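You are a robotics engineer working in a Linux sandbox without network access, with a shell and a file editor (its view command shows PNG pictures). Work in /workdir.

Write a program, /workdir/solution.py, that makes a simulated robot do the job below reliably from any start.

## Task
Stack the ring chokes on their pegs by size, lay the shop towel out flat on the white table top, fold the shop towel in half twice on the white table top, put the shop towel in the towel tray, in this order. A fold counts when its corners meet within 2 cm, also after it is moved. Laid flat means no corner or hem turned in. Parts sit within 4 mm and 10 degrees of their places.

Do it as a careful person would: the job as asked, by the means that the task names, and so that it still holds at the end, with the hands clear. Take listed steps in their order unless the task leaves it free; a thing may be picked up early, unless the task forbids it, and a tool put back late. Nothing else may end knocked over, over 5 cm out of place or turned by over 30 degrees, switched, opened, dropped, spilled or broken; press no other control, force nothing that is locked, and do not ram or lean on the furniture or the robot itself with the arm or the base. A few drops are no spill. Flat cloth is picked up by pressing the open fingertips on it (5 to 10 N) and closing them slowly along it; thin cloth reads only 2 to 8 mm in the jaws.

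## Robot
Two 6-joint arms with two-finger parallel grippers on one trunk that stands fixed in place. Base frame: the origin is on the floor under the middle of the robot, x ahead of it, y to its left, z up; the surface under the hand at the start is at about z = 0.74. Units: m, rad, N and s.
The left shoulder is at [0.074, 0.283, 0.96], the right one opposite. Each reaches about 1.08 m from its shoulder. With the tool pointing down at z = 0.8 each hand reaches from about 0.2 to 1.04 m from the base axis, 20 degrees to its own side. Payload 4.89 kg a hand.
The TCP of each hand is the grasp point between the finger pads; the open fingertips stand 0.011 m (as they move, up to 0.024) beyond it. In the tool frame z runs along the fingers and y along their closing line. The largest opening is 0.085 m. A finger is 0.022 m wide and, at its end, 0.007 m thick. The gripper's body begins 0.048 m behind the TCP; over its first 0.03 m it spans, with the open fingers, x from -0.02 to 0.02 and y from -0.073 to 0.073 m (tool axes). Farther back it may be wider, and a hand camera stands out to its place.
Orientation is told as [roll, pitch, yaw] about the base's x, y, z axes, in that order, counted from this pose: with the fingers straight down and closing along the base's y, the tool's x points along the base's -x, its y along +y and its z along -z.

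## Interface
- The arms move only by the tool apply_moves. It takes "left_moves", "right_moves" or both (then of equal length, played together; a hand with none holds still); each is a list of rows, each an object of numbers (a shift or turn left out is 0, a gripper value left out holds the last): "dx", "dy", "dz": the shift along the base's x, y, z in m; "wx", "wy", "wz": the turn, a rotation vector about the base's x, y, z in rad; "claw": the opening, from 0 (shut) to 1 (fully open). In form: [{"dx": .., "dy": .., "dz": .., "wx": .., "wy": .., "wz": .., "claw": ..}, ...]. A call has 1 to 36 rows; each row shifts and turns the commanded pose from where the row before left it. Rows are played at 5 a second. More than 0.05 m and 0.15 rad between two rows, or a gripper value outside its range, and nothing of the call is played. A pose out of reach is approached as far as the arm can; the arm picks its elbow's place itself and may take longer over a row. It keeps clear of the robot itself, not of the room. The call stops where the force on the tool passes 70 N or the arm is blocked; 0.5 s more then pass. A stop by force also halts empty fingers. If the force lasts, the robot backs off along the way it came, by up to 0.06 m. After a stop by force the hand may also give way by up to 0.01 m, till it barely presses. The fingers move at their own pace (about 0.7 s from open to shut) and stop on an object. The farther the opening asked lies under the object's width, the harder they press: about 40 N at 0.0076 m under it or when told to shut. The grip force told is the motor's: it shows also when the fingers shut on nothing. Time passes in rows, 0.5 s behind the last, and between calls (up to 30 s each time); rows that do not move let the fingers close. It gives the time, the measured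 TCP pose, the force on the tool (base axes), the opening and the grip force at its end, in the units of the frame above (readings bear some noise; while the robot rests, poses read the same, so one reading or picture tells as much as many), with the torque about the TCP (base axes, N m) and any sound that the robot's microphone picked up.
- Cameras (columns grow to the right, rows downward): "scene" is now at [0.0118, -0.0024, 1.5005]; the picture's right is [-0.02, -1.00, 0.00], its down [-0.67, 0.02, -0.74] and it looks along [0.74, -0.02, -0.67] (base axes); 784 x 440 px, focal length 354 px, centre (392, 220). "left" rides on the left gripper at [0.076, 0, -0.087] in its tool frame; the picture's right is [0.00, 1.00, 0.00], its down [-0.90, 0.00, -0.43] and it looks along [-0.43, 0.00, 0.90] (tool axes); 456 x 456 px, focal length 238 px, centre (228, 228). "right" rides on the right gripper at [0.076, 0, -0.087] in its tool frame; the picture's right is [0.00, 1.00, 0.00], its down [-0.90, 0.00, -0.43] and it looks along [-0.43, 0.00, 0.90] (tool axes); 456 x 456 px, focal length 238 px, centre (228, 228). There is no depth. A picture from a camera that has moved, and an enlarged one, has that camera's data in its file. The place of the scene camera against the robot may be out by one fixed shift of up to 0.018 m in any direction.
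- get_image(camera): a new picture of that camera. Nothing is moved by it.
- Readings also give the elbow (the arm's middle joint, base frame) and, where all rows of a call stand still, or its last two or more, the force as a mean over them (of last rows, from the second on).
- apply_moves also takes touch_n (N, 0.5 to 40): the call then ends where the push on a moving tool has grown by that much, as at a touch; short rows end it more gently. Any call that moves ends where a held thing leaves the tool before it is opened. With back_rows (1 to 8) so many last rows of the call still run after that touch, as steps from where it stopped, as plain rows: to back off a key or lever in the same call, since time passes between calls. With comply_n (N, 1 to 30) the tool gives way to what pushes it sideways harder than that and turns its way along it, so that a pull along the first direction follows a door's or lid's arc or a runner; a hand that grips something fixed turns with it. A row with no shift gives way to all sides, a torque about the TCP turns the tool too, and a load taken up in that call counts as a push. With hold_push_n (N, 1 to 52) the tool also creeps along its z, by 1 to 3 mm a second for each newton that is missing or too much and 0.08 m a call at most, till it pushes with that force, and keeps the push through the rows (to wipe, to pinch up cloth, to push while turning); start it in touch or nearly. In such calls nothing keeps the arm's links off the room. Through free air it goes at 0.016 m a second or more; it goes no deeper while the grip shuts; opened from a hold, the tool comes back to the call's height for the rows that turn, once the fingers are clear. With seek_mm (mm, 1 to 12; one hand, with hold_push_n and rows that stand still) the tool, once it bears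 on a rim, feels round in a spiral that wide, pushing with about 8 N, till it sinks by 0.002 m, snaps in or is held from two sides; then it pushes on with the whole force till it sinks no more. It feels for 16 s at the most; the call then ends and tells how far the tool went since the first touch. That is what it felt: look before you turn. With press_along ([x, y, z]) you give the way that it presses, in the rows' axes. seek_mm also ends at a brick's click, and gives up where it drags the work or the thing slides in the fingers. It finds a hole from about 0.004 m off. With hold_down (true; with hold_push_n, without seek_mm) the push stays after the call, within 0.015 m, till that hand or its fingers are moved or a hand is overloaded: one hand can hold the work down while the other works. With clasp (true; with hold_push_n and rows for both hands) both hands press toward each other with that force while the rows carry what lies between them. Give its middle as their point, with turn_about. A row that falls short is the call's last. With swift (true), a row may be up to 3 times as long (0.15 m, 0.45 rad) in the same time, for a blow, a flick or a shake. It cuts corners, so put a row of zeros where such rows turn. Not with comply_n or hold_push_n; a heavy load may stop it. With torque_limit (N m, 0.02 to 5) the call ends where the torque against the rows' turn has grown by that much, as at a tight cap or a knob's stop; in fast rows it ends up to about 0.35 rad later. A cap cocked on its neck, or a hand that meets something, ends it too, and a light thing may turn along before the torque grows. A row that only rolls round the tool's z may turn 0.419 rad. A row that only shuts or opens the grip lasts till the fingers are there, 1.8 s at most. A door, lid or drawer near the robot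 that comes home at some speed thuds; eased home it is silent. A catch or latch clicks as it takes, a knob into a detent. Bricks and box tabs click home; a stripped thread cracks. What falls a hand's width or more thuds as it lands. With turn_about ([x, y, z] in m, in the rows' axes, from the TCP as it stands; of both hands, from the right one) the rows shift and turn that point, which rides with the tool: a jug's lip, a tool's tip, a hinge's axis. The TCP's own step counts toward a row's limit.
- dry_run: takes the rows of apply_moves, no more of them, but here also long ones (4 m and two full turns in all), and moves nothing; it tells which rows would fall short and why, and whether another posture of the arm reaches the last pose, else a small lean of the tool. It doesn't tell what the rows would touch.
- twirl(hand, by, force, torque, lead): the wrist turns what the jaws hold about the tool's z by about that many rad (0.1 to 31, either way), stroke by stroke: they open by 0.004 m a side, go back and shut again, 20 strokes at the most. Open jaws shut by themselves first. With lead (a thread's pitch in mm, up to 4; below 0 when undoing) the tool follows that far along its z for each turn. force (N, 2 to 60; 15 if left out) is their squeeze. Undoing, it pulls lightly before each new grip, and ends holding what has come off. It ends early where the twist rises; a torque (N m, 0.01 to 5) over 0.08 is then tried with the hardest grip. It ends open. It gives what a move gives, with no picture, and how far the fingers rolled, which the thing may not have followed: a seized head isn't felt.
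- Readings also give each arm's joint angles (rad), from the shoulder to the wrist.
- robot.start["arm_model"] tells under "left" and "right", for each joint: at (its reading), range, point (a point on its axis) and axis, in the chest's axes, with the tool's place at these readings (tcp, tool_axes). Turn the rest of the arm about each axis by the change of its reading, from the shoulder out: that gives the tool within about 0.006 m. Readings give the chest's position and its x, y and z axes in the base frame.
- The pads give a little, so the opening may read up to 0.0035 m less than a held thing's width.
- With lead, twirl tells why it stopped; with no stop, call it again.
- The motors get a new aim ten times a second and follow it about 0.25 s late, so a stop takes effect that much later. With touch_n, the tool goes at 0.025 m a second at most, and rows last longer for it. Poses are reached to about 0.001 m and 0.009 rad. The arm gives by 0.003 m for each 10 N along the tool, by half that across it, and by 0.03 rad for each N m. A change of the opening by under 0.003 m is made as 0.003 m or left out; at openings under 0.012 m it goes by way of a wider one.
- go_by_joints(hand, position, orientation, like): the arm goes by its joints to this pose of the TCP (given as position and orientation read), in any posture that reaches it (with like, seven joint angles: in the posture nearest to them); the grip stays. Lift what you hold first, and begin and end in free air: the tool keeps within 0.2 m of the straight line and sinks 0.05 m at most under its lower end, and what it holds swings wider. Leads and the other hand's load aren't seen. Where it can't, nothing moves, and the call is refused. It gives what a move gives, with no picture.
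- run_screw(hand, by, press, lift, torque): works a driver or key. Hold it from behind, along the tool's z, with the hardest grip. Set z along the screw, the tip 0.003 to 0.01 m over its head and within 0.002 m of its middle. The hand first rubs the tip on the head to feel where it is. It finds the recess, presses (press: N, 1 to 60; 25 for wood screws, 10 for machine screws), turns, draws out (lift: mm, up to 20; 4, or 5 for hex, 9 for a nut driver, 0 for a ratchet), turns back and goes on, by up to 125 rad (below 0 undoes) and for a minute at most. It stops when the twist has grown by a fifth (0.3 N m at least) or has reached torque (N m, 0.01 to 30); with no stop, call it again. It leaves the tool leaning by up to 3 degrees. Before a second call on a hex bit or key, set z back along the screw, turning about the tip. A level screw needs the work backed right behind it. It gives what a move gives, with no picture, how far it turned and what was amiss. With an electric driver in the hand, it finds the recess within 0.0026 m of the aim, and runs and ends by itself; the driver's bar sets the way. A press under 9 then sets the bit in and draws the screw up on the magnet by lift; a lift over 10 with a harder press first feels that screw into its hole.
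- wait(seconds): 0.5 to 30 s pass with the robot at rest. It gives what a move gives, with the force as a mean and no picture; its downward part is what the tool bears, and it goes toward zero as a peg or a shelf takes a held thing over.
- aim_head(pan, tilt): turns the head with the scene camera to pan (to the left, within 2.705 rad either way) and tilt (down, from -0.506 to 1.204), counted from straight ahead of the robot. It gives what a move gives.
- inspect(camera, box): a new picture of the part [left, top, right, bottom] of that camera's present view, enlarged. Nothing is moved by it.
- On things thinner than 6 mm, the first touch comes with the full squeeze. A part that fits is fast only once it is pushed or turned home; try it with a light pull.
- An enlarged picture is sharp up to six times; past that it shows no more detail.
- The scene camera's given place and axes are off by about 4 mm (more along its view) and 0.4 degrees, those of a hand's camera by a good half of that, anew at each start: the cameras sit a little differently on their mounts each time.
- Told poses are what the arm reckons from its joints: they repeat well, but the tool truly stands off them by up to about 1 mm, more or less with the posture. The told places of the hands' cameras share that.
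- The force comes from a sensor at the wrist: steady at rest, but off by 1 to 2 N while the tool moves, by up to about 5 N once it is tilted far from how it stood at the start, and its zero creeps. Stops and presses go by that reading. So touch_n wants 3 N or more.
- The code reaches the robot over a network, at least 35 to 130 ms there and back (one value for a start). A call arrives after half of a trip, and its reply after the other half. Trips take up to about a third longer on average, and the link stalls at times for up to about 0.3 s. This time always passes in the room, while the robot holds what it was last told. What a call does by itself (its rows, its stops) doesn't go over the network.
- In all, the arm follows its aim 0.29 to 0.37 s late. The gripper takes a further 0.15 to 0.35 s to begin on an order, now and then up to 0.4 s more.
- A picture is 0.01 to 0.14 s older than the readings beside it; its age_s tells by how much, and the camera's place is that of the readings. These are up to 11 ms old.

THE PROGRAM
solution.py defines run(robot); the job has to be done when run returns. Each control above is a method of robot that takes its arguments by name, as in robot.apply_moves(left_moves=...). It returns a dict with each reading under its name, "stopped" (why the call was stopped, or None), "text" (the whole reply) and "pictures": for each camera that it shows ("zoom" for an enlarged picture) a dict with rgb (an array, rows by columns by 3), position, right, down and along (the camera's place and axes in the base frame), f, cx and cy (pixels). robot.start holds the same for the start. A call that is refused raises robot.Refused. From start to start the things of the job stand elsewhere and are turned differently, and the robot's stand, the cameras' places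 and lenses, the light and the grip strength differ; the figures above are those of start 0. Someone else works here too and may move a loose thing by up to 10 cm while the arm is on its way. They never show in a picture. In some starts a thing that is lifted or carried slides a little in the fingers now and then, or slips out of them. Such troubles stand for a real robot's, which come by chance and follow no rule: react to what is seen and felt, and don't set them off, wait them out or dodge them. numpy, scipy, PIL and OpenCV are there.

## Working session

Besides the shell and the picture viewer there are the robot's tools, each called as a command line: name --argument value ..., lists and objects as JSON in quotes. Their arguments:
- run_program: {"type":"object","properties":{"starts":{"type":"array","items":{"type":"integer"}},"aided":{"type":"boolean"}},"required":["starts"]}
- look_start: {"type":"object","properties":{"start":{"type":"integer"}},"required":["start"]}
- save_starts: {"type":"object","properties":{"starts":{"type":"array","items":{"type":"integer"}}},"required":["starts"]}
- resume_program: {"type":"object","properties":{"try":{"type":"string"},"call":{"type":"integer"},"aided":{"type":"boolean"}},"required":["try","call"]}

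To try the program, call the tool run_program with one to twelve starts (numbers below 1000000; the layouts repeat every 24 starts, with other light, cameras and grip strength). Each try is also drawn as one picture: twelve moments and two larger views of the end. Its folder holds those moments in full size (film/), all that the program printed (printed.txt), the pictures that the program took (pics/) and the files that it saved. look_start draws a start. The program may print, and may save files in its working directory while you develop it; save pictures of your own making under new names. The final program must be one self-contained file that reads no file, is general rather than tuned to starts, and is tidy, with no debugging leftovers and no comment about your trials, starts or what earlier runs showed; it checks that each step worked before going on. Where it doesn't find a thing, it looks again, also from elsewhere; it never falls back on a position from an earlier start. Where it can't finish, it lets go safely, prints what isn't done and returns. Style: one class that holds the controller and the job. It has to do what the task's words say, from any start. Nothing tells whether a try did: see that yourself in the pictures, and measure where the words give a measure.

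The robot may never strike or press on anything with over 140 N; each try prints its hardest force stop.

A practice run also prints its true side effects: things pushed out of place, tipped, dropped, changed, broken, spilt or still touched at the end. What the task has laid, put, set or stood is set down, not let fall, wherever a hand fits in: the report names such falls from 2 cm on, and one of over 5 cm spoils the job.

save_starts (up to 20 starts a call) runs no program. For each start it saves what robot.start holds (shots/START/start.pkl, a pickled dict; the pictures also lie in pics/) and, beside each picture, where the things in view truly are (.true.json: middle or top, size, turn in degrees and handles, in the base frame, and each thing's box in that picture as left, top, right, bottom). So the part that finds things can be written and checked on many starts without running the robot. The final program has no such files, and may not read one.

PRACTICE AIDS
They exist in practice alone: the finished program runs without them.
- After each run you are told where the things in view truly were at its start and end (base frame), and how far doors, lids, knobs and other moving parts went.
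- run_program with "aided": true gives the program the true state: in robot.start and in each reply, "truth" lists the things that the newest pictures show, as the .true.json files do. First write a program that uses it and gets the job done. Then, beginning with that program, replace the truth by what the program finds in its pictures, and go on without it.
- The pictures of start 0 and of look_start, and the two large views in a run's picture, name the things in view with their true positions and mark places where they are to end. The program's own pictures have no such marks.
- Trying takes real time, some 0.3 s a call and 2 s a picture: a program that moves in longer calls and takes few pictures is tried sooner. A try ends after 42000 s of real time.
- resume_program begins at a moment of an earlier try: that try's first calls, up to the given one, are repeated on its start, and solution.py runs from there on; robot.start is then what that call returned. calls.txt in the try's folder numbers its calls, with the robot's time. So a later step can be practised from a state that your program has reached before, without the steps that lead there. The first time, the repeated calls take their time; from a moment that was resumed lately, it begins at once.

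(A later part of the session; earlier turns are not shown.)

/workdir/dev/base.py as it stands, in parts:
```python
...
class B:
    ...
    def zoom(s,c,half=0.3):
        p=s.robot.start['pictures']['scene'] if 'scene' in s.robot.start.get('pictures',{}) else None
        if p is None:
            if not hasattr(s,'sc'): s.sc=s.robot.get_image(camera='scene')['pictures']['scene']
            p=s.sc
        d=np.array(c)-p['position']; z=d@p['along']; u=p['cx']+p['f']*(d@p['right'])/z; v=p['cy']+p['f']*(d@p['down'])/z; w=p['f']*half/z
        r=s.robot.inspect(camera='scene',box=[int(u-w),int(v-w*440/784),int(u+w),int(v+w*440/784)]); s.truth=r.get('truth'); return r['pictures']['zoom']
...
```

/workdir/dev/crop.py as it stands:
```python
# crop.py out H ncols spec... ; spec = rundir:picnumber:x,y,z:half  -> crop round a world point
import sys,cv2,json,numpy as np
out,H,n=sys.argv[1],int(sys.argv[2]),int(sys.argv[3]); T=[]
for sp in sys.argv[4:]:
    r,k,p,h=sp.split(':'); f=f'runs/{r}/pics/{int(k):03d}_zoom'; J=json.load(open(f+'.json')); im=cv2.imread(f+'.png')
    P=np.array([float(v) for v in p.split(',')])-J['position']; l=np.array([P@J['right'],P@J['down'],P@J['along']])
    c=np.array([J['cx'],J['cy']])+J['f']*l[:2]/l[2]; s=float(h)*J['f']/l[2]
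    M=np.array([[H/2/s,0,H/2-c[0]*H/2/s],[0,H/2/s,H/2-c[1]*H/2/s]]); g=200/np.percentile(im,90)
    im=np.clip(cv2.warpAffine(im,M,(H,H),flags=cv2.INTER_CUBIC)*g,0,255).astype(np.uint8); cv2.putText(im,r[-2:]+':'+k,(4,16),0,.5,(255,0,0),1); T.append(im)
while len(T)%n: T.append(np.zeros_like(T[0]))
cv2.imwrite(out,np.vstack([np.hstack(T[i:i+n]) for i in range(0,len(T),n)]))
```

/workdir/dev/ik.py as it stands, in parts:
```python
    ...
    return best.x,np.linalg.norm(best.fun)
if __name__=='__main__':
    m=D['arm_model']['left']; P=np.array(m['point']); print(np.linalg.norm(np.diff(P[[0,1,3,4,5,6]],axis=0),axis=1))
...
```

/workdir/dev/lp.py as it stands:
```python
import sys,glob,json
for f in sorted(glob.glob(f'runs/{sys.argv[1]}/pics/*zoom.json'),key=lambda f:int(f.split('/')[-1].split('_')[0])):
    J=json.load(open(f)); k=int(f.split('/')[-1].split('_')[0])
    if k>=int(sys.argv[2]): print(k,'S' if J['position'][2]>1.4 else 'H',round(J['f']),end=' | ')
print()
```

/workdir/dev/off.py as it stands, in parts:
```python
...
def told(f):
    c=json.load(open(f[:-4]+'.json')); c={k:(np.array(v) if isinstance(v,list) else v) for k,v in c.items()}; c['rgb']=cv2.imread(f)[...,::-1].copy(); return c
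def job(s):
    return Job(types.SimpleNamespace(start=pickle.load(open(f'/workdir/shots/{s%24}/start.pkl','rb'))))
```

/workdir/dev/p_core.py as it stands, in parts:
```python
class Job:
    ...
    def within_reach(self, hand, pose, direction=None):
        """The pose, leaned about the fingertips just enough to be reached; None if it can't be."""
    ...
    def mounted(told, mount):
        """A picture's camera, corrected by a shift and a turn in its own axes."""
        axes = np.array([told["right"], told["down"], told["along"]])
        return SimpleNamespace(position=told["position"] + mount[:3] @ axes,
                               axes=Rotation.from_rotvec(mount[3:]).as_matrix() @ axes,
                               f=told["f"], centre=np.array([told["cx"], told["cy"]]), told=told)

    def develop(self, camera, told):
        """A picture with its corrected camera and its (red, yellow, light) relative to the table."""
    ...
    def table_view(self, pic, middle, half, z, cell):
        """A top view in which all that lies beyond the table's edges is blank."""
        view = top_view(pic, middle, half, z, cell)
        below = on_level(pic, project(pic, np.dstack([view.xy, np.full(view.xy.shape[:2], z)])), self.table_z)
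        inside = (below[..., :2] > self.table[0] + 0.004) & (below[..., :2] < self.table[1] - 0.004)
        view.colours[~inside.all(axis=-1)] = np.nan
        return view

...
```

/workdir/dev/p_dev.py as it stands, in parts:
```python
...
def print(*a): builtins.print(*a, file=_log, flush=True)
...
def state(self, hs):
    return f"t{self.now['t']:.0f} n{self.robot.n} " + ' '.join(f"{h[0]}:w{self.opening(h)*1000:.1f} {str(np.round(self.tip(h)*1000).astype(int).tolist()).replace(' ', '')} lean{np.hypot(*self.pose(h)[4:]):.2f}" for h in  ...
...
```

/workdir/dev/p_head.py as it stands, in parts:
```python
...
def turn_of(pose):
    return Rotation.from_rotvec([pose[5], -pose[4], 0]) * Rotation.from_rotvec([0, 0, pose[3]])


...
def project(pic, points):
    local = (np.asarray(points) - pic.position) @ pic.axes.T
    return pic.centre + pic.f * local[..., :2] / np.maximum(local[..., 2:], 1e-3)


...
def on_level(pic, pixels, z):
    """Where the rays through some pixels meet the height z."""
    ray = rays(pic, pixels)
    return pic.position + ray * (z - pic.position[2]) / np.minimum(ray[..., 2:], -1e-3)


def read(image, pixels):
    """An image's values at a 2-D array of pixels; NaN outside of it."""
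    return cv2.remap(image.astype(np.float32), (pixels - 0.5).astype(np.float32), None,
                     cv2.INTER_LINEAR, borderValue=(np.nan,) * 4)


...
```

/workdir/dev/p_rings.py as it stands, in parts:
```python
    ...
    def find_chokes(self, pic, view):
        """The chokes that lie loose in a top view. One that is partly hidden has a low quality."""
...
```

View /tmp/a.png

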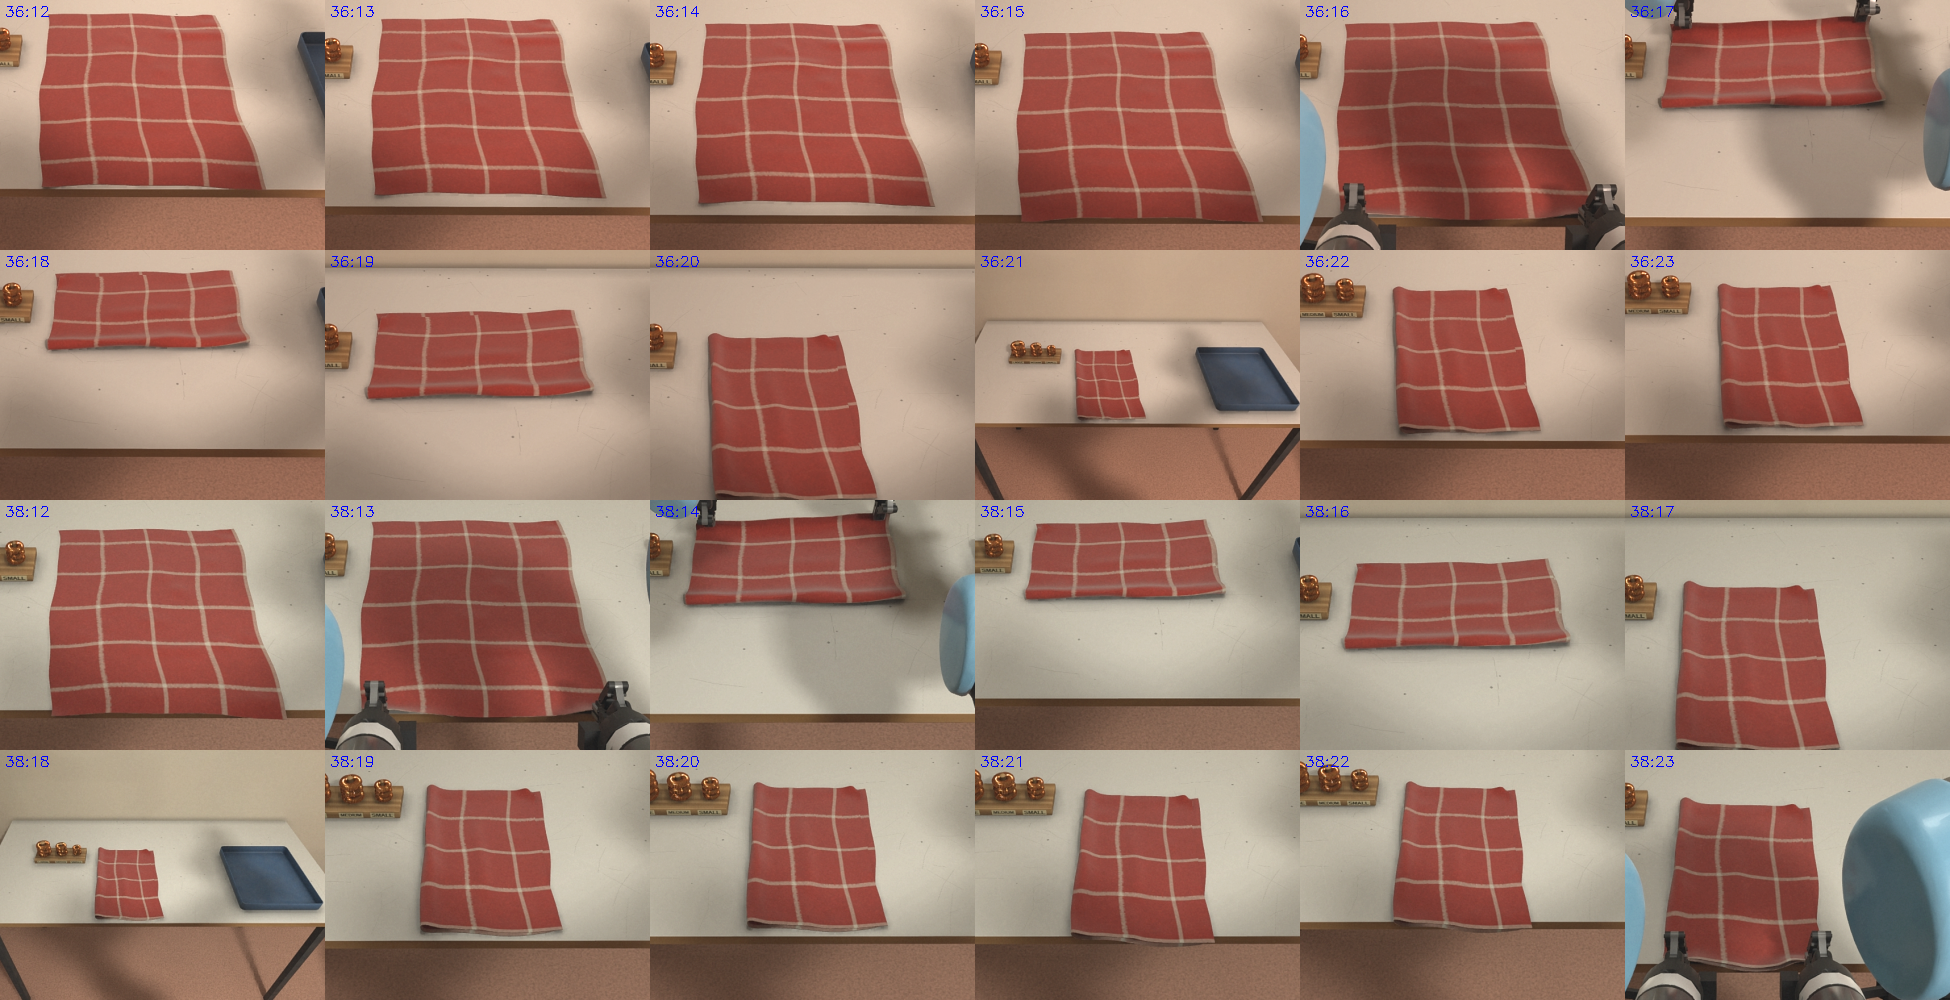

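```bash
cd /workdir; python3 dev/crop.py /tmp/a.png 300 6 025_start38:254:0.598,0.09,0.745:0.06 025_start38:288:0.585,0.085,0.742:0.06 025_start38:294:0.59,0.08,0.745:0.06 025_start38:298:1.0,0.09,0.76:0.06 025_start38:302:1.02,0.10,0.745:0.06 025_start38:313:0.956,-0.12,0.745:0.06  025_start36:307:0.608,0.083,0.745:0.06 025_start36:315:0.585,0.08,0.742:0.06 025_start36:320:0.59,0.075,0.745:0.06 025_start36:325:1.0,0.09,0.76:0.06 025_start36:329:1.02,0.10,0.745:0.06 025_start36:340:0.956,-0.13,0.745:0.06; python3 - <<'EOF'
import glob,json,cv2,numpy as np
T=[]
for s in (34,35,36,38,40,42):
    F=[f for f in sorted(glob.glob(f'runs/025_start{s}/pics/*zoom.png'),key=lambda f:int(f.split('/')[-1].split('_')[0])) if json.load(open(f[:-4]+'.json'))['position'][2]<1.4][-6:]
    col=[]
    for f in F[:2]:
        im=cv2.resize(cv2.imread(f),(300,300),interpolation=cv2.INTER_AREA); im=np.clip(im*(200/np.percentile(im,92)),0,255).astype(np.uint8); cv2.putText(im,str(s),(4,16),0,.5,(255,0,0),1); col.append(im)
    T.append(np.vstack(col))
cv2.imwrite('/tmp/a.png',np.vstack([cv2.imread('/tmp/a.png'),np.hstack(T)]))
EOF
```

```text
(no output)
```

View /tmp/a.png

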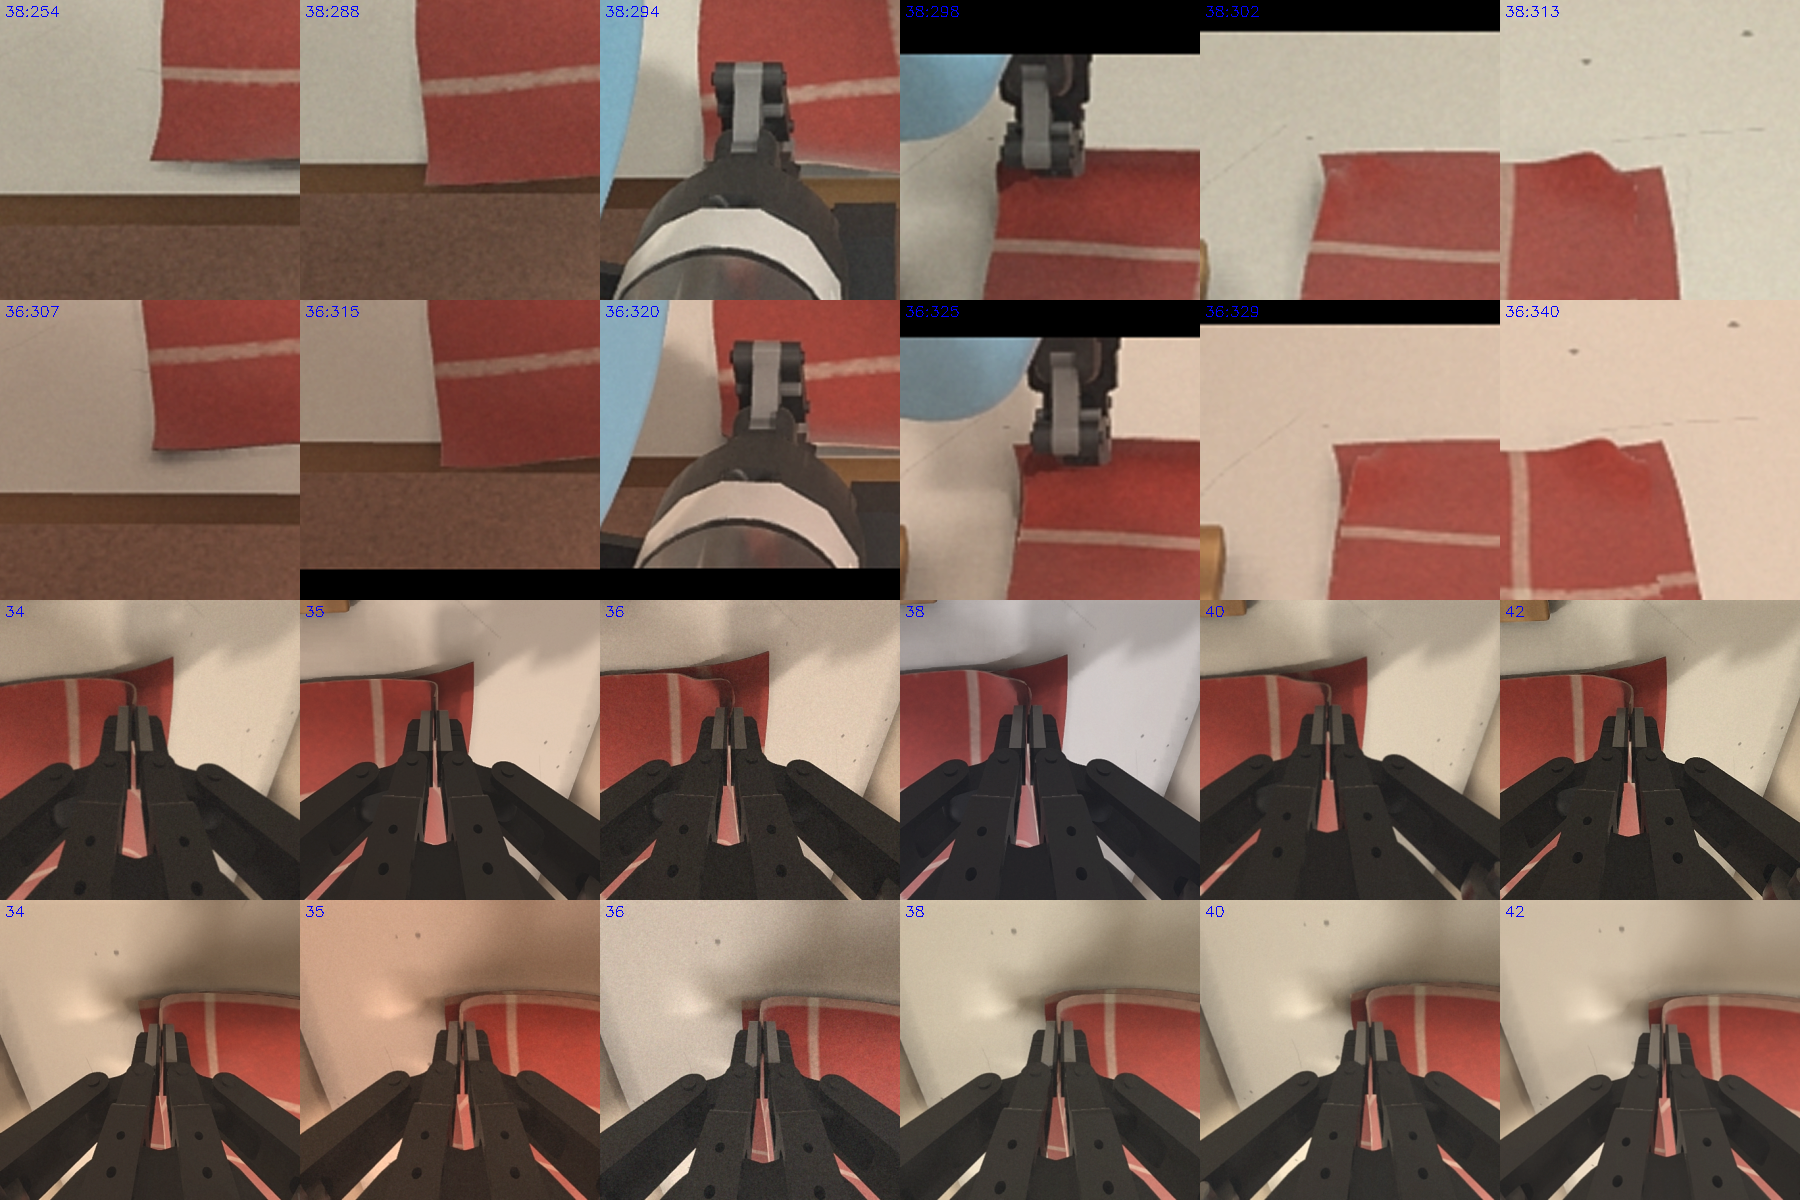

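```bash
cd /workdir; cat > dev/takes.py <<'EOF'
import sys,re,glob,numpy as np
np.set_printoptions(linewidth=200)
for f in sorted(glob.glob(f'runs/{sys.argv[1]}_start*/log.txt')):
    L=open(f).read().split('\n'); last=None; stage='pre'; out=[]
    for l in L:
        if l.startswith('FLAT'): stage='f1'
        if l.startswith('FOLDED'): stage='tr'
        if l.startswith('  over') and stage=='f1': stage='f2'
        if l.startswith('  felt'): felt,edge=[float(v)*1000 for v in l.split()[1:3]]
        if l.startswith('  ends'): last=l
        if l.startswith('  take') and stage in sys.argv[2].split(','):
            e=[float(v) for v in re.search(r'\[(.*?)\]',last).group(1).split()]; C0=np.array(eval(last.split()[-1])); C1=np.array(eval(l.split()[-1]))
            tips=[np.array(eval(t)) for t in re.findall(r'w[\d.]+ (\[.*?\])',l)]; w=re.findall(r'w([\d.]+)',l); s=f[-10:-8]+' '+stage
            for k,t in enumerate(tips):
                idx=[i for i in range(4) if np.linalg.norm(C1[i,:2]-t[:2])<45]
                s+=f' | {"LR"[k]} seen{edge-e[2*k]:3.0f} w{w[k]}'
                for i in idx: s+=f' c{i}: over{590-C0[i,0]:3d} z{C0[i,2]-741:3d} -> bite{(t[0]-C1[i,0])*.81+(C1[i,2]-t[2])*.58:3.0f} n{(C1[i,0]-t[0])*.58+(C1[i,2]-t[2])*.81:3.0f} m{abs(C1[i,1]-t[1]):3d};'
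            print(s)
EOF
python3 dev/takes.py 025 f1; python3 dev/takes.py 025 f2; python3 dev/takes.py 025 pre | awk 'NR%2==0'
```

```text
34 f1 | L seen 12 w2.0 c3: over 15 z  5 -> bite  9 n -1 m 16; | R seen 13 w1.6 c0: over 11 z -1 -> bite  9 n  1 m 24;
35 f1 | L seen 13 w2.0 c3: over 15 z  4 -> bite  9 n -0 m 21; | R seen 16 w2.0 c0: over 14 z -4 -> bite 12 n -0 m 21;
36 f1 | L seen 13 w1.6 c3: over 17 z  4 -> bite  1 n  1 m 13; | R seen 14 w1.6 c0: over 11 z -1 -> bite  8 n  1 m 19;
37 f1 | L seen 12 w1.9 c3: over 16 z  3 -> bite 14 n -0 m 18; | R seen 15 w1.5 c0: over 13 z -1 -> bite  8 n  1 m 24;
38 f1 | L seen 13 w2.0 c3: over 15 z  6 -> bite -4 n  0 m 13; | R seen 18 w2.0 c0: over 15 z -5 -> bite 14 n -0 m 22;
40 f1 | L seen 12 w2.1 c3: over 15 z  4 -> bite  9 n -0 m 17; | R seen 13 w2.1 c0: over 12 z -2 -> bite  9 n -1 m 26;
42 f1 | L seen 13 w2.0 c3: over 17 z  8 -> bite 14 n -0 m 19; | R seen 16 w2.0 c0: over 13 z -3 -> bite 13 n -1 m 21;
43 f1 | L seen 12 w1.9 c3: over 16 z  4 -> bite 14 n  0 m 17; | R seen 12 w1.6 c0: over 11 z -1 -> bite  8 n -2 m 27;
44 f1 | L seen 12 w2.1 c3: over 16 z  5 -> bite 15 n  0 m 18; | R seen 13 w2.1 c0: over 13 z -2 -> bite 10 n  0 m 25;
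45 f1 | L seen 12 w1.9 c3: over 15 z  4 -> bite 10 n  2 m 18; | R seen 16 w1.9 c0: over 15 z -6 -> bite 16 n -0 m 25;
46 f1 | L seen 12 w1.9 c3: over 13 z  4 -> bite 11 n  0 m 19; | R seen 18 w1.6 c0: over 14 z -4 -> bite 12 n -0 m 21;
47 f1 | L seen 12 w1.9 c3: over 14 z  2 -> bite  9 n -0 m 18; | R seen 13 w1.5 c0: over 12 z -2 -> bite 11 n -0 m 19;
34 f2 | L seen 18 w2.4 | R seen 14 w2.4 c0: over 13 z -1 -> bite 18 n  2 m 21; c1: over  2 z  0 -> bite  6 n  0 m 22;
35 f2 | L seen 18 w2.9 | R seen 15 w2.9 c0: over 14 z  0 -> bite 22 n  0 m 16; c1: over  7 z  0 -> bite 13 n -1 m 12;
36 f2 | L seen 12 w2.3 | R seen 14 w2.9 c0: over 14 z  1 -> bite 20 n  2 m 17; c1: over  4 z  0 -> bite  8 n  1 m 12;
37 f2 | L seen 17 w2.2 | R seen 13 w2.2 c0: over 12 z  2 -> bite 17 n -0 m 20; c1: over  1 z  1 -> bite  4 n -0 m 15;
37 f2 | L seen 16 w3.0 | R seen 13 w2.2 c0: over 13 z  2 -> bite 17 n -0 m 20; c1: over  1 z  1 -> bite  4 n -0 m 16;
38 f2 | L seen 14 w3.2 | R seen 17 w2.9 c0: over 14 z  1 -> bite 21 n -0 m 17; c1: over 13 z -1 -> bite 17 n -1 m 10;
40 f2 | L seen 17 w2.4 | R seen 14 w2.8 c0: over 14 z  3 -> bite 18 n  2 m 24; c1: over  9 z  1 -> bite 11 n  0 m 21;
42 f2 | L seen 12 w0.0 | R seen 12 w2.3 c0: over 14 z  1 -> bite 16 n -0 m 17; c1: over  6 z  0 -> bite  5 n -1 m 13;
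42 f2 | L seen 16 w1.7 | R seen 13 w2.9 c0: over 14 z  0 -> bite 17 n -0 m 17; c1: over  7 z -1 -> bite  7 n -1 m 13;
42 f2 | L seen 14 w2.0 | R seen 12 w2.3 c0: over 15 z  1 -> bite 16 n  1 m 17; c1: over  6 z  0 -> bite  6 n -0 m 15;
43 f2 | L seen 18 w2.4 | R seen 13 w2.4 c0: over 14 z  4 -> bite 19 n  1 m 24; c1: over  5 z  3 -> bite  9 n -0 m 23;
44 f2 | L seen 19 w2.7 | R seen 13 w2.7 c0: over 13 z  3 -> bite 20 n  0 m 21; c1: over  2 z  2 -> bite  7 n -1 m 19;
45 f2 | L seen 13 w2.8 | R seen 15 w2.8 c0: over 16 z  3 -> bite 24 n  0 m 18; c1: over 12 z  0 -> bite 15 n -1 m 12;
46 f2 | L seen 17 w2.4 | R seen 14 w2.7 c0: over 13 z  1 -> bite 14 n -0 m 19; c1: over  7 z  0 -> bite  7 n -1 m 18;
47 f2 | L seen 12 w2.8 | R seen 13 w2.8 c0: over 14 z  0 -> bite 21 n -0 m 14; c1: over  8 z -1 -> bite 13 n -1 m  6;
34 pre | L seen 13 w1.6 c2: over 10 z  0 -> bite  3 n -1 m 18; | R seen 11 w2.0 c1: over 18 z 10 -> bite 22 n  0 m 14;
35 pre | L seen 12 w2.0 c2: over  9 z  0 -> bite  6 n  0 m 21; | R seen 13 w1.5 c1: over 11 z -4 -> bite 14 n -0 m 17;
36 pre | L seen 12 w2.0 c2: over 11 z  0 -> bite  5 n  0 m 19; | R seen 12 w1.6 c1: over  9 z  5 -> bite  8 n  1 m 20;
37 pre | L seen 13 w1.9 c2: over 11 z  0 -> bite 12 n -0 m 20; | R seen 13 w1.5 c1: over 11 z -4 -> bite 15 n  0 m 20;
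38 pre | L seen 14 w2.0 c2: over 10 z  0 -> bite  6 n -0 m 20; | R seen 14 w2.0 c1: over 12 z -6 -> bite 16 n -0 m 19;
40 pre | L seen 13 w2.1 c2: over  9 z  0 -> bite  6 n  0 m 18; | R seen 12 w1.8 c1: over 10 z -4 -> bite 10 n -5 m 26;
42 pre | L seen 13 w1.7 c2: over 10 z  0 -> bite  8 n  1 m 21; | R seen 17 w1.7 c1: over 13 z -2 -> bite 14 n -0 m 19;
43 pre | L seen 15 w1.9 c2: over 13 z  0 -> bite  7 n -0 m 18; | R seen 15 w1.6 c1: over 14 z -6 -> bite 18 n -1 m 25;
44 pre | L seen 11 w2.1 c2: over  9 z  0 -> bite  6 n -0 m 19; | R seen 13 w2.1 c1: over 10 z -5 -> bite 10 n -2 m 24;
45 pre | L seen 13 w1.9 c2: over  9 z  0 -> bite  8 n  1 m 20; | R seen 14 w1.9 c1: over 16 z -5 -> bite 21 n -0 m 20;
46 pre | L seen 12 w1.9 c2: over  9 z  0 -> bite  9 n  1 m 21; | R seen 13 w1.6 c1: over 13 z -4 -> bite 16 n  1 m 19;
47 pre | L seen 13 w1.9 c2: over 10 z  0 -> bite  8 n -1 m 22; | R seen 14 w1.5 c1: over 14 z -1 -> bite 16 n -0 m 17;
```

```bash
cd /workdir; cat dev/off.py; python3 dev/lp.py 025_start43 0 | cut -c1-500; cat runs/025_start43/pics/$(ls runs/025_start43/pics | grep zoom.json | head -1); ls runs/025_start43; ls runs/025_start43/pics | head -20; ls shots | head -30
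```

```text
import pickle, json, glob, numpy as np, cv2, types, sys
src=''.join(open(f'/workdir/dev/{p}.py').read() for p in('p_head','p_core','p_rings','p_towel','p_main') if glob.glob(f'/workdir/dev/{p}.py'))
exec(compile(src,'sol','exec'))
np.set_printoptions(precision=4,suppress=True,linewidth=160)
def told(f):
    c=json.load(open(f[:-4]+'.json')); c={k:(np.array(v) if isinstance(v,list) else v) for k,v in c.items()}; c['rgb']=cv2.imread(f)[...,::-1].copy(); return c
def job(s):
    return Job(types.SimpleNamespace(start=pickle.load(open(f'/workdir/shots/{s%24}/start.pkl','rb'))))
6 S 579 | 11 S 578 | 14 H 338 | 16 H 452 | 19 H 238 | 21 H 372 | 25 H 323 | 28 H 385 | 30 S 578 | 32 S 1775 | 34 H 723 | 37 H 816 | 39 H 723 | 42 H 723 | 44 H 810 | 47 H 723 | 49 H 723 | 52 H 810 | 54 H 728 | 57 S 578 | 60 H 841 | 71 S 578 | 73 H 868 | 89 H 854 | 100 S 578 | 103 H 854 | 121 H 861 | 135 H 854 | 150 H 674 | 166 H 861 | 184 H 861 | 199 H 854 | 213 H 848 | 232 S 578 | 234 H 241 | 236 S 578 | 237 S 1194 | 243 S 514 | 244 S 1099 | 245 S 1088 | 253 S 1088 | 260 S 979 | 266 S 1173 | 275
{"position": [0.011, -0.0001, 1.4989], "right": [-0.0013, -1.0, 0.0], "down": [-0.6808, 0.0009, -0.7325], "along": [0.7325, -0.0009, -0.6808], "f": 579.2, "cx": 306.6, "cy": 220.0, "age_s": 0.023}calls.txt
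film
film.png
log.txt
pics
printed.txt
solution.py
state.pkl
000_left.json
000_left.png
000_right.json
000_right.png
000_scene.json
000_scene.png
005_scene.json
005_scene.png
006_zoom.json
006_zoom.png
011_zoom.json
011_zoom.png
014_zoom.json
014_zoom.png
016_zoom.json
016_zoom.png
019_zoom.json
019_zoom.png
021_zoom.json
021_zoom.png
0
1
10
11
12
13
14
15
16
17
18
19
2
20
21
22
23
3
4
5
6
7
8
9
```

```bash
cd /workdir/dev; cat > c1.py <<'EOF'
from off import *
import re
for s in (34,35,36,37,38,40,42,43,44,45,46,47):
    d=f'/workdir/runs/025_start{s}'; st=pickle.load(open(d+'/state.pkl','rb')); J=job(s)
    J.__dict__.update({k:st[k] for k in ('table','table_z','mount','white')})
    T=[t['centre'] for t in json.load(open(glob.glob(f'/workdir/shots/{s%24}/pics/*scene.true.json')[0])) if 'choke' in t['name']] if 0 else None
    tr=json.load(open(glob.glob(f'/workdir/shots/{s%24}/pics/*scene.true.json')[0]))
    tr=tr if isinstance(tr,list) else tr['things']
    T=np.array([t.get('centre',t.get('middle')) for t in tr if 'choke' in t['name']])
    F=sorted(glob.glob(d+'/pics/*zoom.png'))[1:8]; out=f'{s} '
    mid=T[:,:2].mean(0)
    for f,cam in zip(F,['scene']+['left']*4+['right']*2):
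        pic=J.develop(cam,told(f)); view=J.table_view(pic,mid,.3,J.table_z+.008,.0015)
        C=np.array([c.centre for c in J.find_chokes(pic,view) if c.quality>.6]).reshape(-1,3)
        if len(C)<4: out+=f' | {cam[0]} n{len(C)}'; continue
        t=np.array([T[np.linalg.norm(T-c,axis=1).argmin()] for c in C]); E=(C-t)[:,:2]; P=t[:,:2]-t[:,:2].mean(0)
        sc=(E*P).sum()/(P*P).sum(); ro=(E[:,1]*P[:,0]-E[:,0]*P[:,1]).sum()/(P*P).sum(); R=E-E.mean(0)-sc*P-ro*np.c_[-P[:,1],P[:,0]]
        out+=f' | {cam[0]} n{len(C)} {E.mean(0)[0]*1e3:4.1f},{E.mean(0)[1]*1e3:4.1f} s{sc*100:4.1f} r{R.std()*1e3:.1f}'
    print(out, ' mz', np.round(st['mount']['scene'][:3]*1e3), round(st['table_z'],4))
EOF
python3 c1.py
```

```text
34  | s n9  0.0,-0.0 s-0.3 r0.3 | l n6  0.1,-0.1 s-0.2 r0.2 | l n7  0.2,-0.0 s-0.4 r0.2 | l n5  0.0, 0.4 s-0.2 r0.2 | l n7 -0.1,-0.1 s-0.3 r0.2 | r n6  0.1, 0.5 s-0.4 r0.2 | r n7  0.5, 0.0 s-0.4 r0.1  mz [-1. -6.  4.] 0.741
35  | s n9  0.4, 0.1 s 0.3 r0.3 | l n7  0.7,-0.2 s 0.6 r0.3 | l n7  0.5, 0.2 s 0.3 r0.3 | l n5  0.3,-0.4 s 1.0 r0.2 | l n5  0.5, 0.2 s 0.5 r0.2 | r n6  0.7,-0.4 s 0.7 r0.3 | r n5  0.6,-0.3 s 0.6 r0.2  mz [ 9. -7. -7.] 0.7403
36  | s n9 -0.0,-0.1 s 0.5 r0.4 | l n5  0.1,-0.2 s 0.0 r0.1 | l n6  0.1,-0.4 s 0.3 r0.2 | l n6  0.1,-0.1 s 0.4 r0.3 | l n5  0.7,-0.4 s-0.0 r0.1 | r n7  0.0,-0.5 s 0.7 r0.4 | r n5 -0.4,-0.4 s 0.4 r0.2  mz [ -1.   1. -14.] 0.7402
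37  | s n9  0.7,-0.5 s 0.3 r0.4 | l n6  0.8,-0.3 s 0.2 r0.2 | l n7  0.9,-0.3 s 0.2 r0.2 | l n6  0.7,-0.3 s 0.3 r0.3 | l n6  1.3,-0.5 s 0.4 r0.3 | r n7  0.4,-0.7 s 0.6 r0.3 | r n7  0.7,-0.2 s 0.2 r0.4  mz [ -2.  -2. -13.] 0.7402
38  | s n9  0.0, 0.4 s-0.0 r0.3 | l n5  0.1,-0.1 s 0.4 r0.2 | l n6  0.0, 0.2 s 0.0 r0.3 | l n6  0.1, 0.6 s 0.1 r0.3 | l n6 -0.4, 0.2 s-0.2 r0.3 | r n5  0.3, 0.8 s-0.2 r0.2 | r n6  0.4, 0.1 s-0.1 r0.4  mz [ 4. -8.  1.] 0.7405
40  | s n9 -0.8,-0.3 s-0.9 r0.3 | l n6 -0.6,-0.1 s-1.0 r0.3 | l n7 -0.7,-0.5 s-0.9 r0.2 | l n6 -0.8,-0.4 s-1.2 r0.2 | l n6 -0.7,-1.3 s-0.9 r0.3 | r n8 -1.0,-0.0 s-1.1 r0.2 | r n7 -0.6,-0.1 s-1.2 r0.3  mz [-6. -6.  7.] 0.7408
42  | s n9  0.2, 1.1 s 0.5 r0.4 | l n7  0.2, 1.0 s 0.7 r0.2 | l n7 -0.1, 1.1 s 0.4 r0.2 | l n7  0.2, 1.0 s 0.7 r0.2 | l n6 -0.1, 1.4 s 0.8 r0.2 | r n7  0.7, 0.8 s 0.7 r0.3 | r n7  0.1, 0.8 s 0.9 r0.3  mz [ 7. -2. -1.] 0.7405
43  | s n9 -0.9,-0.2 s-1.2 r0.3 | l n5 -0.9,-0.3 s-1.2 r0.2 | l n6 -0.7,-0.7 s-1.1 r0.3 | l n5 -0.6,-0.6 s-1.5 r0.3 | l n5 -0.8,-0.6 s-1.1 r0.3 | r n7 -1.1, 0.2 s-1.3 r0.2 | r n6 -0.4, 0.4 s-1.4 r0.3  mz [-10.  -5.   7.] 0.7404
44  | s n9  0.7,-0.4 s-0.3 r0.4 | l n6  1.2,-0.3 s-0.2 r0.2 | l n6  0.8,-0.4 s-0.2 r0.2 | l n7  0.9,-0.5 s-0.2 r0.2 | l n7  1.1,-0.6 s-0.2 r0.3 | r n8  0.4,-0.5 s-0.2 r0.3 | r n7  0.8,-0.1 s-0.5 r0.4  mz [-5. -5. -2.] 0.7402
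45  | s n9 -1.2, 0.5 s-0.1 r0.4 | l n6 -1.8, 0.6 s-0.1 r0.2 | l n5 -1.0, 0.8 s-0.0 r0.3 | l n4 -1.4, 0.4 s 0.1 r0.3 | l n3 | r n6 -0.7, 0.8 s 0.1 r0.3 | r n4 -1.0, 0.0 s 0.5 r0.2  mz [-0. -2. -4.] 0.7397
46  | s n9 -0.6, 1.2 s 0.6 r0.3 | l n7 -1.0, 1.4 s 0.1 r0.3 | l n6 -1.0, 1.1 s 0.3 r0.5 | l n6 -0.7, 1.6 s 0.9 r0.4 | l n6 -0.9, 1.6 s 0.3 r0.2 | r n6  0.2, 0.8 s 0.6 r0.3 | r n6 -0.7, 0.6 s 0.7 r0.2  mz [  5. -10. -10.] 0.7402
47  | s n8 -0.4, 0.3 s 0.7 r0.3 | l n6 -0.7, 0.4 s 0.6 r0.2 | l n5 -0.6, 0.5 s 0.8 r0.2 | l n4 -0.6, 0.3 s 0.8 r0.2 | l n5 -0.8, 0.9 s 0.6 r0.2 | r n7  0.1, 0.2 s 0.7 r0.2 | r n5 -0.4,-0.1 s 1.2 r0.2  mz [ 5. -2. -2.] 0.7406
```

```bash
cd /workdir/dev; cat > c2.py <<'EOF'
from off import *
rng=np.random.default_rng(0)
def cam(J,hand,pose):
    fx=J.hand_view[hand]; ax=turn_of(pose).apply(fx.axes)
    return dict(position=pose[:3]+turn_of(pose).apply(fx.position),right=ax[0],down=ax[1],along=ax[2],f=fx.f,cx=228,cy=228)
JS=[job(s) for s in (10,12,16,19,21,23)]
TS=[np.array([t.get('centre',t.get('middle')) for t in (lambda tr: tr if isinstance(tr,list) else tr['things'])(json.load(open(glob.glob(f'/workdir/shots/{s}/pics/*scene.true.json')[0]))) if 'choke' in t['name']]) for s in (10,12,16,19,21,23)]
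def ev(views,arm=.0005,model=False):
    out=[]
    for J,T in zip(JS,TS):
        mid=T[:,:2].mean(0); cams=['left','right','scene']; n=len(T); obs=[('scene',J.scene,i,-1) for i in range(n)]
        for k,(hand,sh,h,yaw) in enumerate(views):
            pose=J.within_reach(hand,np.r_[mid+sh,.74+h,yaw,0,0]); 
            if pose is None: return None
            c=cam(J,hand,pose); px=project(J.mounted(c,np.zeros(6)),T)
            obs+=[(hand,c,i,k) for i in range(n) if (px[i]>25).all() and px[i,0]<431 and px[i,1]<270]
        N=18+2*n+3*len(views); A=[];B=[]
        def jac(c,p):
            px=project(J.mounted(c,np.zeros(6)),p); return np.array([(on_level(J.mounted(c,1e-5*e),px,p[2])-p)[:2]/1e-5 for e in np.eye(6)]).T
        for name,c,i,k in obs:
            a=np.zeros((2,N)); j=jac(c,T[i]); m=cams.index(name); a[:,6*m:6*m+6]=j; a[:,18+2*i:20+2*i]=-np.eye(2)
            if k>=0: a[:,18+2*n+3*k:21+2*n+3*k]=j[:,:3]
            A.append(a/(.001 if k<0 else .0004)); B+=[.4 if k<0 else .6]*2
        A=np.vstack(A); pr=np.r_[[.003]*3,[.006]*3,[.003]*3,[.006]*3,[.012]*3,[.006]*3,[.05]*2*n,[arm]*3*len(views)]
        tp=np.r_[[.002]*3,[.004]*3,[.002]*3,[.004]*3,[.008]*3,[.005]*3,[0]*2*n,[arm]*3*len(views)]
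        use=np.arange(N if model else 18+2*n); G=np.linalg.solve(A[:,use].T@A[:,use]+np.diag(pr[use]**-2.),A[:,use].T)
        M=G@A; M[:,use]-=np.eye(len(use)); C=(M*tp**2)@M.T+(G*np.array(B)**2)@G.T; S=C[12:18,12:18]
        P=[np.array([*p,.742]) for p in((.58,-.26),(1.04,-.25),(1.04,.1),(.58,.09))]; j=[jac(J.scene,p) for p in P]
        out.append(np.r_[[np.sqrt(np.diag(x@S@x.T)) for x in (j[0],j[1],(j[1]+j[2]-j[0]-j[3])/2)]].ravel())
    return np.round(np.sqrt(np.mean(np.square(out),0))*1e3,1)
old=(("left",(-.08,0),.2,0),("left",(0,.12),.18,-1.5),("left",(.03,.03),.11,1.5),("left",(0,-.1),.16,1.5),("right",(-.06,-.12),.2,0),("right",(0,-.12),.15,1.5))
if __name__=='__main__':
  print('NRx NRy FRx FRy len rot'); print('old',ev(old),ev(old,model=True))
  for name,v in dict(
   a=(("left",(-.08,.15),.2,0),("left",(-.08,-.15),.2,0),("left",(0,.12),.18,-1.5),("left",(0,-.1),.16,1.5),("right",(-.06,-.15),.2,0),("right",(0,-.12),.15,1.5)),
   b=(("left",(-.06,.22),.2,0),("left",(-.06,-.22),.2,0),("left",(0,-.15),.18,-1.5),("left",(0,.12),.18,-1.5),("left",(0,-.15),.18,1.5),("left",(0,.12),.18,1.5)),
   c=(("left",(-.06,.22),.18,0),("left",(-.06,-.22),.18,0),("left",(0,.15),.18,1.5),("left",(0,-.2),.18,1.5),("left",(0,.1),.18,-1.5),("right",(-.06,-.2),.18,0)),
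   d=(("left",(-.06,.25),.18,0),("left",(-.06,0),.12,0),("left",(-.06,-.25),.18,0),("left",(0,-.25),.18,1.5),("left",(0,.15),.18,1.5),("left",(0,.2),.18,-1.5)),
   e=(("left",(-.06,.25),.18,0),("left",(-.06,0),.3,0),("left",(-.06,-.25),.18,0),("left",(0,-.25),.18,1.5),("left",(0,.15),.18,1.5),("left",(0,.2),.18,-1.5),("right",(-.06,-.25),.18,0)),
   ).items(): print(name,ev(v),ev(v,model=True))
EOF
python3 c2.py
```

```text
NRx NRy FRx FRy len rot
old [2.  2.5 2.9 2.3 2.5 1.6] [1.  1.5 1.7 1.3 1.6 1.1]
a [1.3 2.5 3.1 2.2 2.8 1.6] [0.9 1.5 1.7 1.1 1.5 1.1]
b [1.3 1.6 2.5 1.3 2.4 1.5] [0.8 1.1 1.3 0.9 1.3 1. ]
c [1.5 1.8 3.1 1.6 2.7 1.5] [0.9 1.2 1.5 1.  1.4 1.1]
d [1.5 1.7 2.6 1.5 1.9 1.5] [0.9 1.3 1.7 1.2 1.5 1.2]
e [1.4 1.8 2.4 2.1 1.8 1.6] [0.8 1.2 1.5 1.  1.3 1.1]
```

```bash
cd /workdir/dev; cat > c3.py <<'EOF'
from off import *
import re
D={}
for s in (34,35,36,37,38,40,42,43,44,45,46,47):
    d=f'/workdir/runs/025_start{s}'; st=pickle.load(open(d+'/state.pkl','rb')); J=job(s)
    J.__dict__.update({k:st[k] for k in ('table','table_z','white')})
    tr=json.load(open(glob.glob(f'/workdir/shots/{s%24}/pics/*scene.true.json')[0])); tr=tr if isinstance(tr,list) else tr['things']
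    T=np.array([t.get('centre',t.get('middle')) for t in tr if 'choke' in t['name']])
    F=sorted(glob.glob(d+'/pics/*zoom.png'))[1:8]; mid=T[:,:2].mean(0); S=[]
    for k,(f,cam) in enumerate(zip(F,['scene']+['left']*4+['right']*2)):
        pic=J.develop(cam,told(f)); view=J.table_view(pic,mid,.3,J.table_z+.008,.0015)
        for c in J.find_chokes(pic,view):
            if c.quality>.6: S.append((cam,{a:b for a,b in pic.told.items() if a!='rgb'},project(pic,c.centre),int(np.linalg.norm(T-c.centre,axis=1).argmin()),k,c.centre[2]))
    # towel corners: pixel positions under the old mount, with truth
    L=open(d+'/log.txt').read().split('\n'); i=[k for k,l in enumerate(L) if l.startswith('FLAT')][0]
    C=np.array(eval(L[i].split()[-1]))/1e3; E=np.array(eval(L[i-1].split()[-1]))/1e3; C=C[[3,0,1,2]]
    seen=np.c_[C[:,:2]-E[:,:2],np.full(4,J.table_z+.002)]; px=project(J.mounted(S[0][1],st['mount']['scene']),seen)
    D[s]=(T,S,C,px)
pickle.dump(D,open('/tmp/cal.pkl','wb'))
EOF
python3 c3.py; cat > c4.py <<'EOF'
from off import *
D=pickle.load(open('/tmp/cal.pkl','rb')); cams=['left','right','scene']
def solve(T,S,hp,ha,sp,sa,sn,hn,arm,loss='soft_l1'):
    spread=np.array([[hp]*3+[ha]*3]*2+[[sp]*3+[sa]*3]); n=len(T)
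    def mis(v):
        m,sh,o=v[:18].reshape(3,6),v[18:18+2*n].reshape(-1,2),v[18+2*n:].reshape(-1,3); e=[(m/spread).ravel(),sh.ravel()/.05,o.ravel()/arm]
        for cam,t,px,i,k,z in S:
            e.append((on_level(Job.mounted(t,m[cams.index(cam)]+np.r_[o[k],0,0,0]*(k>0)),px,z)[:2]-T[i,:2]-sh[i])/(sn if k==0 else hn))
        return np.concatenate(e)
    v=optimize.least_squares(mis,np.zeros(18+2*n+21),loss=loss,x_scale=.003).x
    return v[:18].reshape(3,6),v[18:18+2*n].reshape(-1,2),v[18+2*n:].reshape(-1,3)
from multiprocessing import Pool
def one(a):
    s,P=a; T,S,C,px=D[s]; m,sh,o=solve(T,S,*P); Q=T[:,:2]-T[:,:2].mean(0); sc=((sh-sh.mean(0))*Q).sum()/(Q*Q).sum()
    E=np.array([on_level(Job.mounted(S[0][1],m[2]),p,c[2]+.001)[:2]-c[:2] for p,c in zip(px,C)])
    return np.r_[sc*100,sh.mean(0)*1e3,E.ravel()*1e3,o[1:].std()*1e3]
with Pool(6) as p:
  for P in ((.003,.006,.012,.006,.001,.0004,1e-6),(.003,.006,.012,.006,.001,.0004,.0005),(.002,.004,.009,.006,.0005,.0004,.0005),(.002,.004,.009,.006,.0005,.0004,.001),(.0015,.003,.008,.005,.0005,.0004,.0005),(.002,.004,.009,.006,.0005,.0004,.0003)):
    R=np.array(p.map(one,[(s,P) for s in D])); print(P,'\n  mean',np.round(R.mean(0),1),'\n  sd  ',np.round(R.std(0),1),'\n  scale',np.round(R[:,0],1))
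EOF
nproc; timeout 550 python3 c4.py
```

```text
2
(0.003, 0.006, 0.012, 0.006, 0.001, 0.0004, 1e-06) 
  mean [ 0.  -0.1  0.2 -0.6 -0.5  1.4  1.  -1.7  1.6 -0.1 -0.5  0. ] 
  sd   [0.6 0.6 0.5 0.8 0.9 2.3 3.1 4.6 2.4 3.2 1.4 0. ] 
  scale [-0.3  0.3  0.6  0.3 -0.  -1.   0.5 -1.2 -0.3 -0.1  0.6  0.6]
(0.003, 0.006, 0.012, 0.006, 0.001, 0.0004, 0.0005) 
  mean [-0.1 -0.2  0.2 -0.7 -0.2  0.9  1.7 -2.7  1.9 -0.7 -0.6  0.3] 
  sd   [0.4 0.6 0.5 0.7 0.9 1.4 2.2 2.7 1.8 2.3 1.1 0.1] 
  scale [-0.2  0.2  0.4  0.   0.1 -0.8  0.2 -1.  -0.2 -0.2  0.2  0.4]
(0.002, 0.004, 0.009, 0.006, 0.0005, 0.0004, 0.0005) 
  mean [-0.1 -0.2  0.3 -0.7 -0.1  0.7  1.8 -3.   1.9 -0.7 -0.7  0.3] 
  sd   [0.4 0.6 0.5 0.7 0.9 1.3 2.1 2.4 2.1 2.1 1.1 0.1] 
  scale [-0.1  0.1  0.5 -0.2  0.3 -0.8  0.2 -1.  -0.1 -0.3 -0.   0.5]
(0.002, 0.004, 0.009, 0.006, 0.0005, 0.0004, 0.001) 
  mean [-0.1 -0.2  0.2 -0.7 -0.1  0.6  1.9 -3.2  1.9 -0.8 -0.7  0.4] 
  sd   [0.4 0.6 0.5 0.8 1.  1.3 2.  2.3 2.2 2.  1.1 0.1] 
  scale [-0.  -0.   0.5 -0.5  0.5 -0.8  0.1 -0.8 -0.1 -0.3 -0.2  0.5]
(0.0015, 0.003, 0.008, 0.005, 0.0005, 0.0004, 0.0005) 
  mean [-0.1 -0.2  0.3 -0.7 -0.1  0.6  1.9 -3.1  1.9 -0.8 -0.7  0.3] 
  sd   [0.5 0.6 0.5 0.8 1.  1.3 2.1 2.4 2.1 2.2 1.1 0.1] 
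  scale [-0.1  0.1  0.5 -0.3  0.4 -0.8  0.1 -1.  -0.1 -0.3 -0.1  0.5]
(0.002, 0.004, 0.009, 0.006, 0.0005, 0.0004, 0.0003) 
  mean [-0.1 -0.2  0.2 -0.7 -0.2  0.8  1.7 -2.8  1.8 -0.6 -0.6  0.2] 
  sd   [0.5 0.6 0.5 0.7 0.9 1.5 2.3 2.7 2.2 2.3 1.2 0.1] 
  scale [-0.2  0.2  0.5  0.   0.2 -0.9  0.2 -1.1 -0.2 -0.3  0.1  0.5]
```

```bash
cd /workdir/dev; cat > c5.py <<'EOF'
from c2 import *
import time
JS[:]=JS[:3]; TS[:]=TS[:3]
def rv(): return ('left',(rng.choice([-.12,-.06,0.0]),rng.choice([-.25,-.15,0,.12,.22])),rng.choice([.12,.18,.26]),rng.choice([0,1.5,-1.5]))
def sc(v):
    r=ev(v,model=True); return 99 if r is None else float(np.sum(r**2))
best=[("left",(-.06,.22),.2,0),("left",(-.06,-.22),.2,0),("left",(0,-.15),.18,-1.5),("left",(0,.12),.18,-1.5),("left",(0,-.15),.18,1.5),("left",(0,.12),.18,1.5),("left",(0,0),.12,1.5)]; b=sc(best); t=time.time(); print(b)
while time.time()-t<200:
    v=list(best); v[rng.integers(len(v))]=rv(); s=sc(v)
    if s<b: best,b=v,s
print(b,ev(best,model=True),ev(best,arm=.001,model=True)); 
for v in best: print([float(x) for x in (*v[1],*v[2:])])
EOF
python3 c5.py
```

```text
7.449999999999999
6.210000000000001 [0.7 1.1 1.3 0.7 1.3 0.8] [0.8 1.2 1.5 0.8 1.4 0.9]
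[-0.06, 0.22, 0.2, 0.0]
[0.0, -0.25, 0.26, -1.5]
[0.0, -0.15, 0.26, 1.5]
[0.0, 0.12, 0.18, -1.5]
[0.0, 0.0, 0.18, 0.0]
[0.0, 0.12, 0.18, 1.5]
[-0.12, -0.25, 0.26, 0.0]
```

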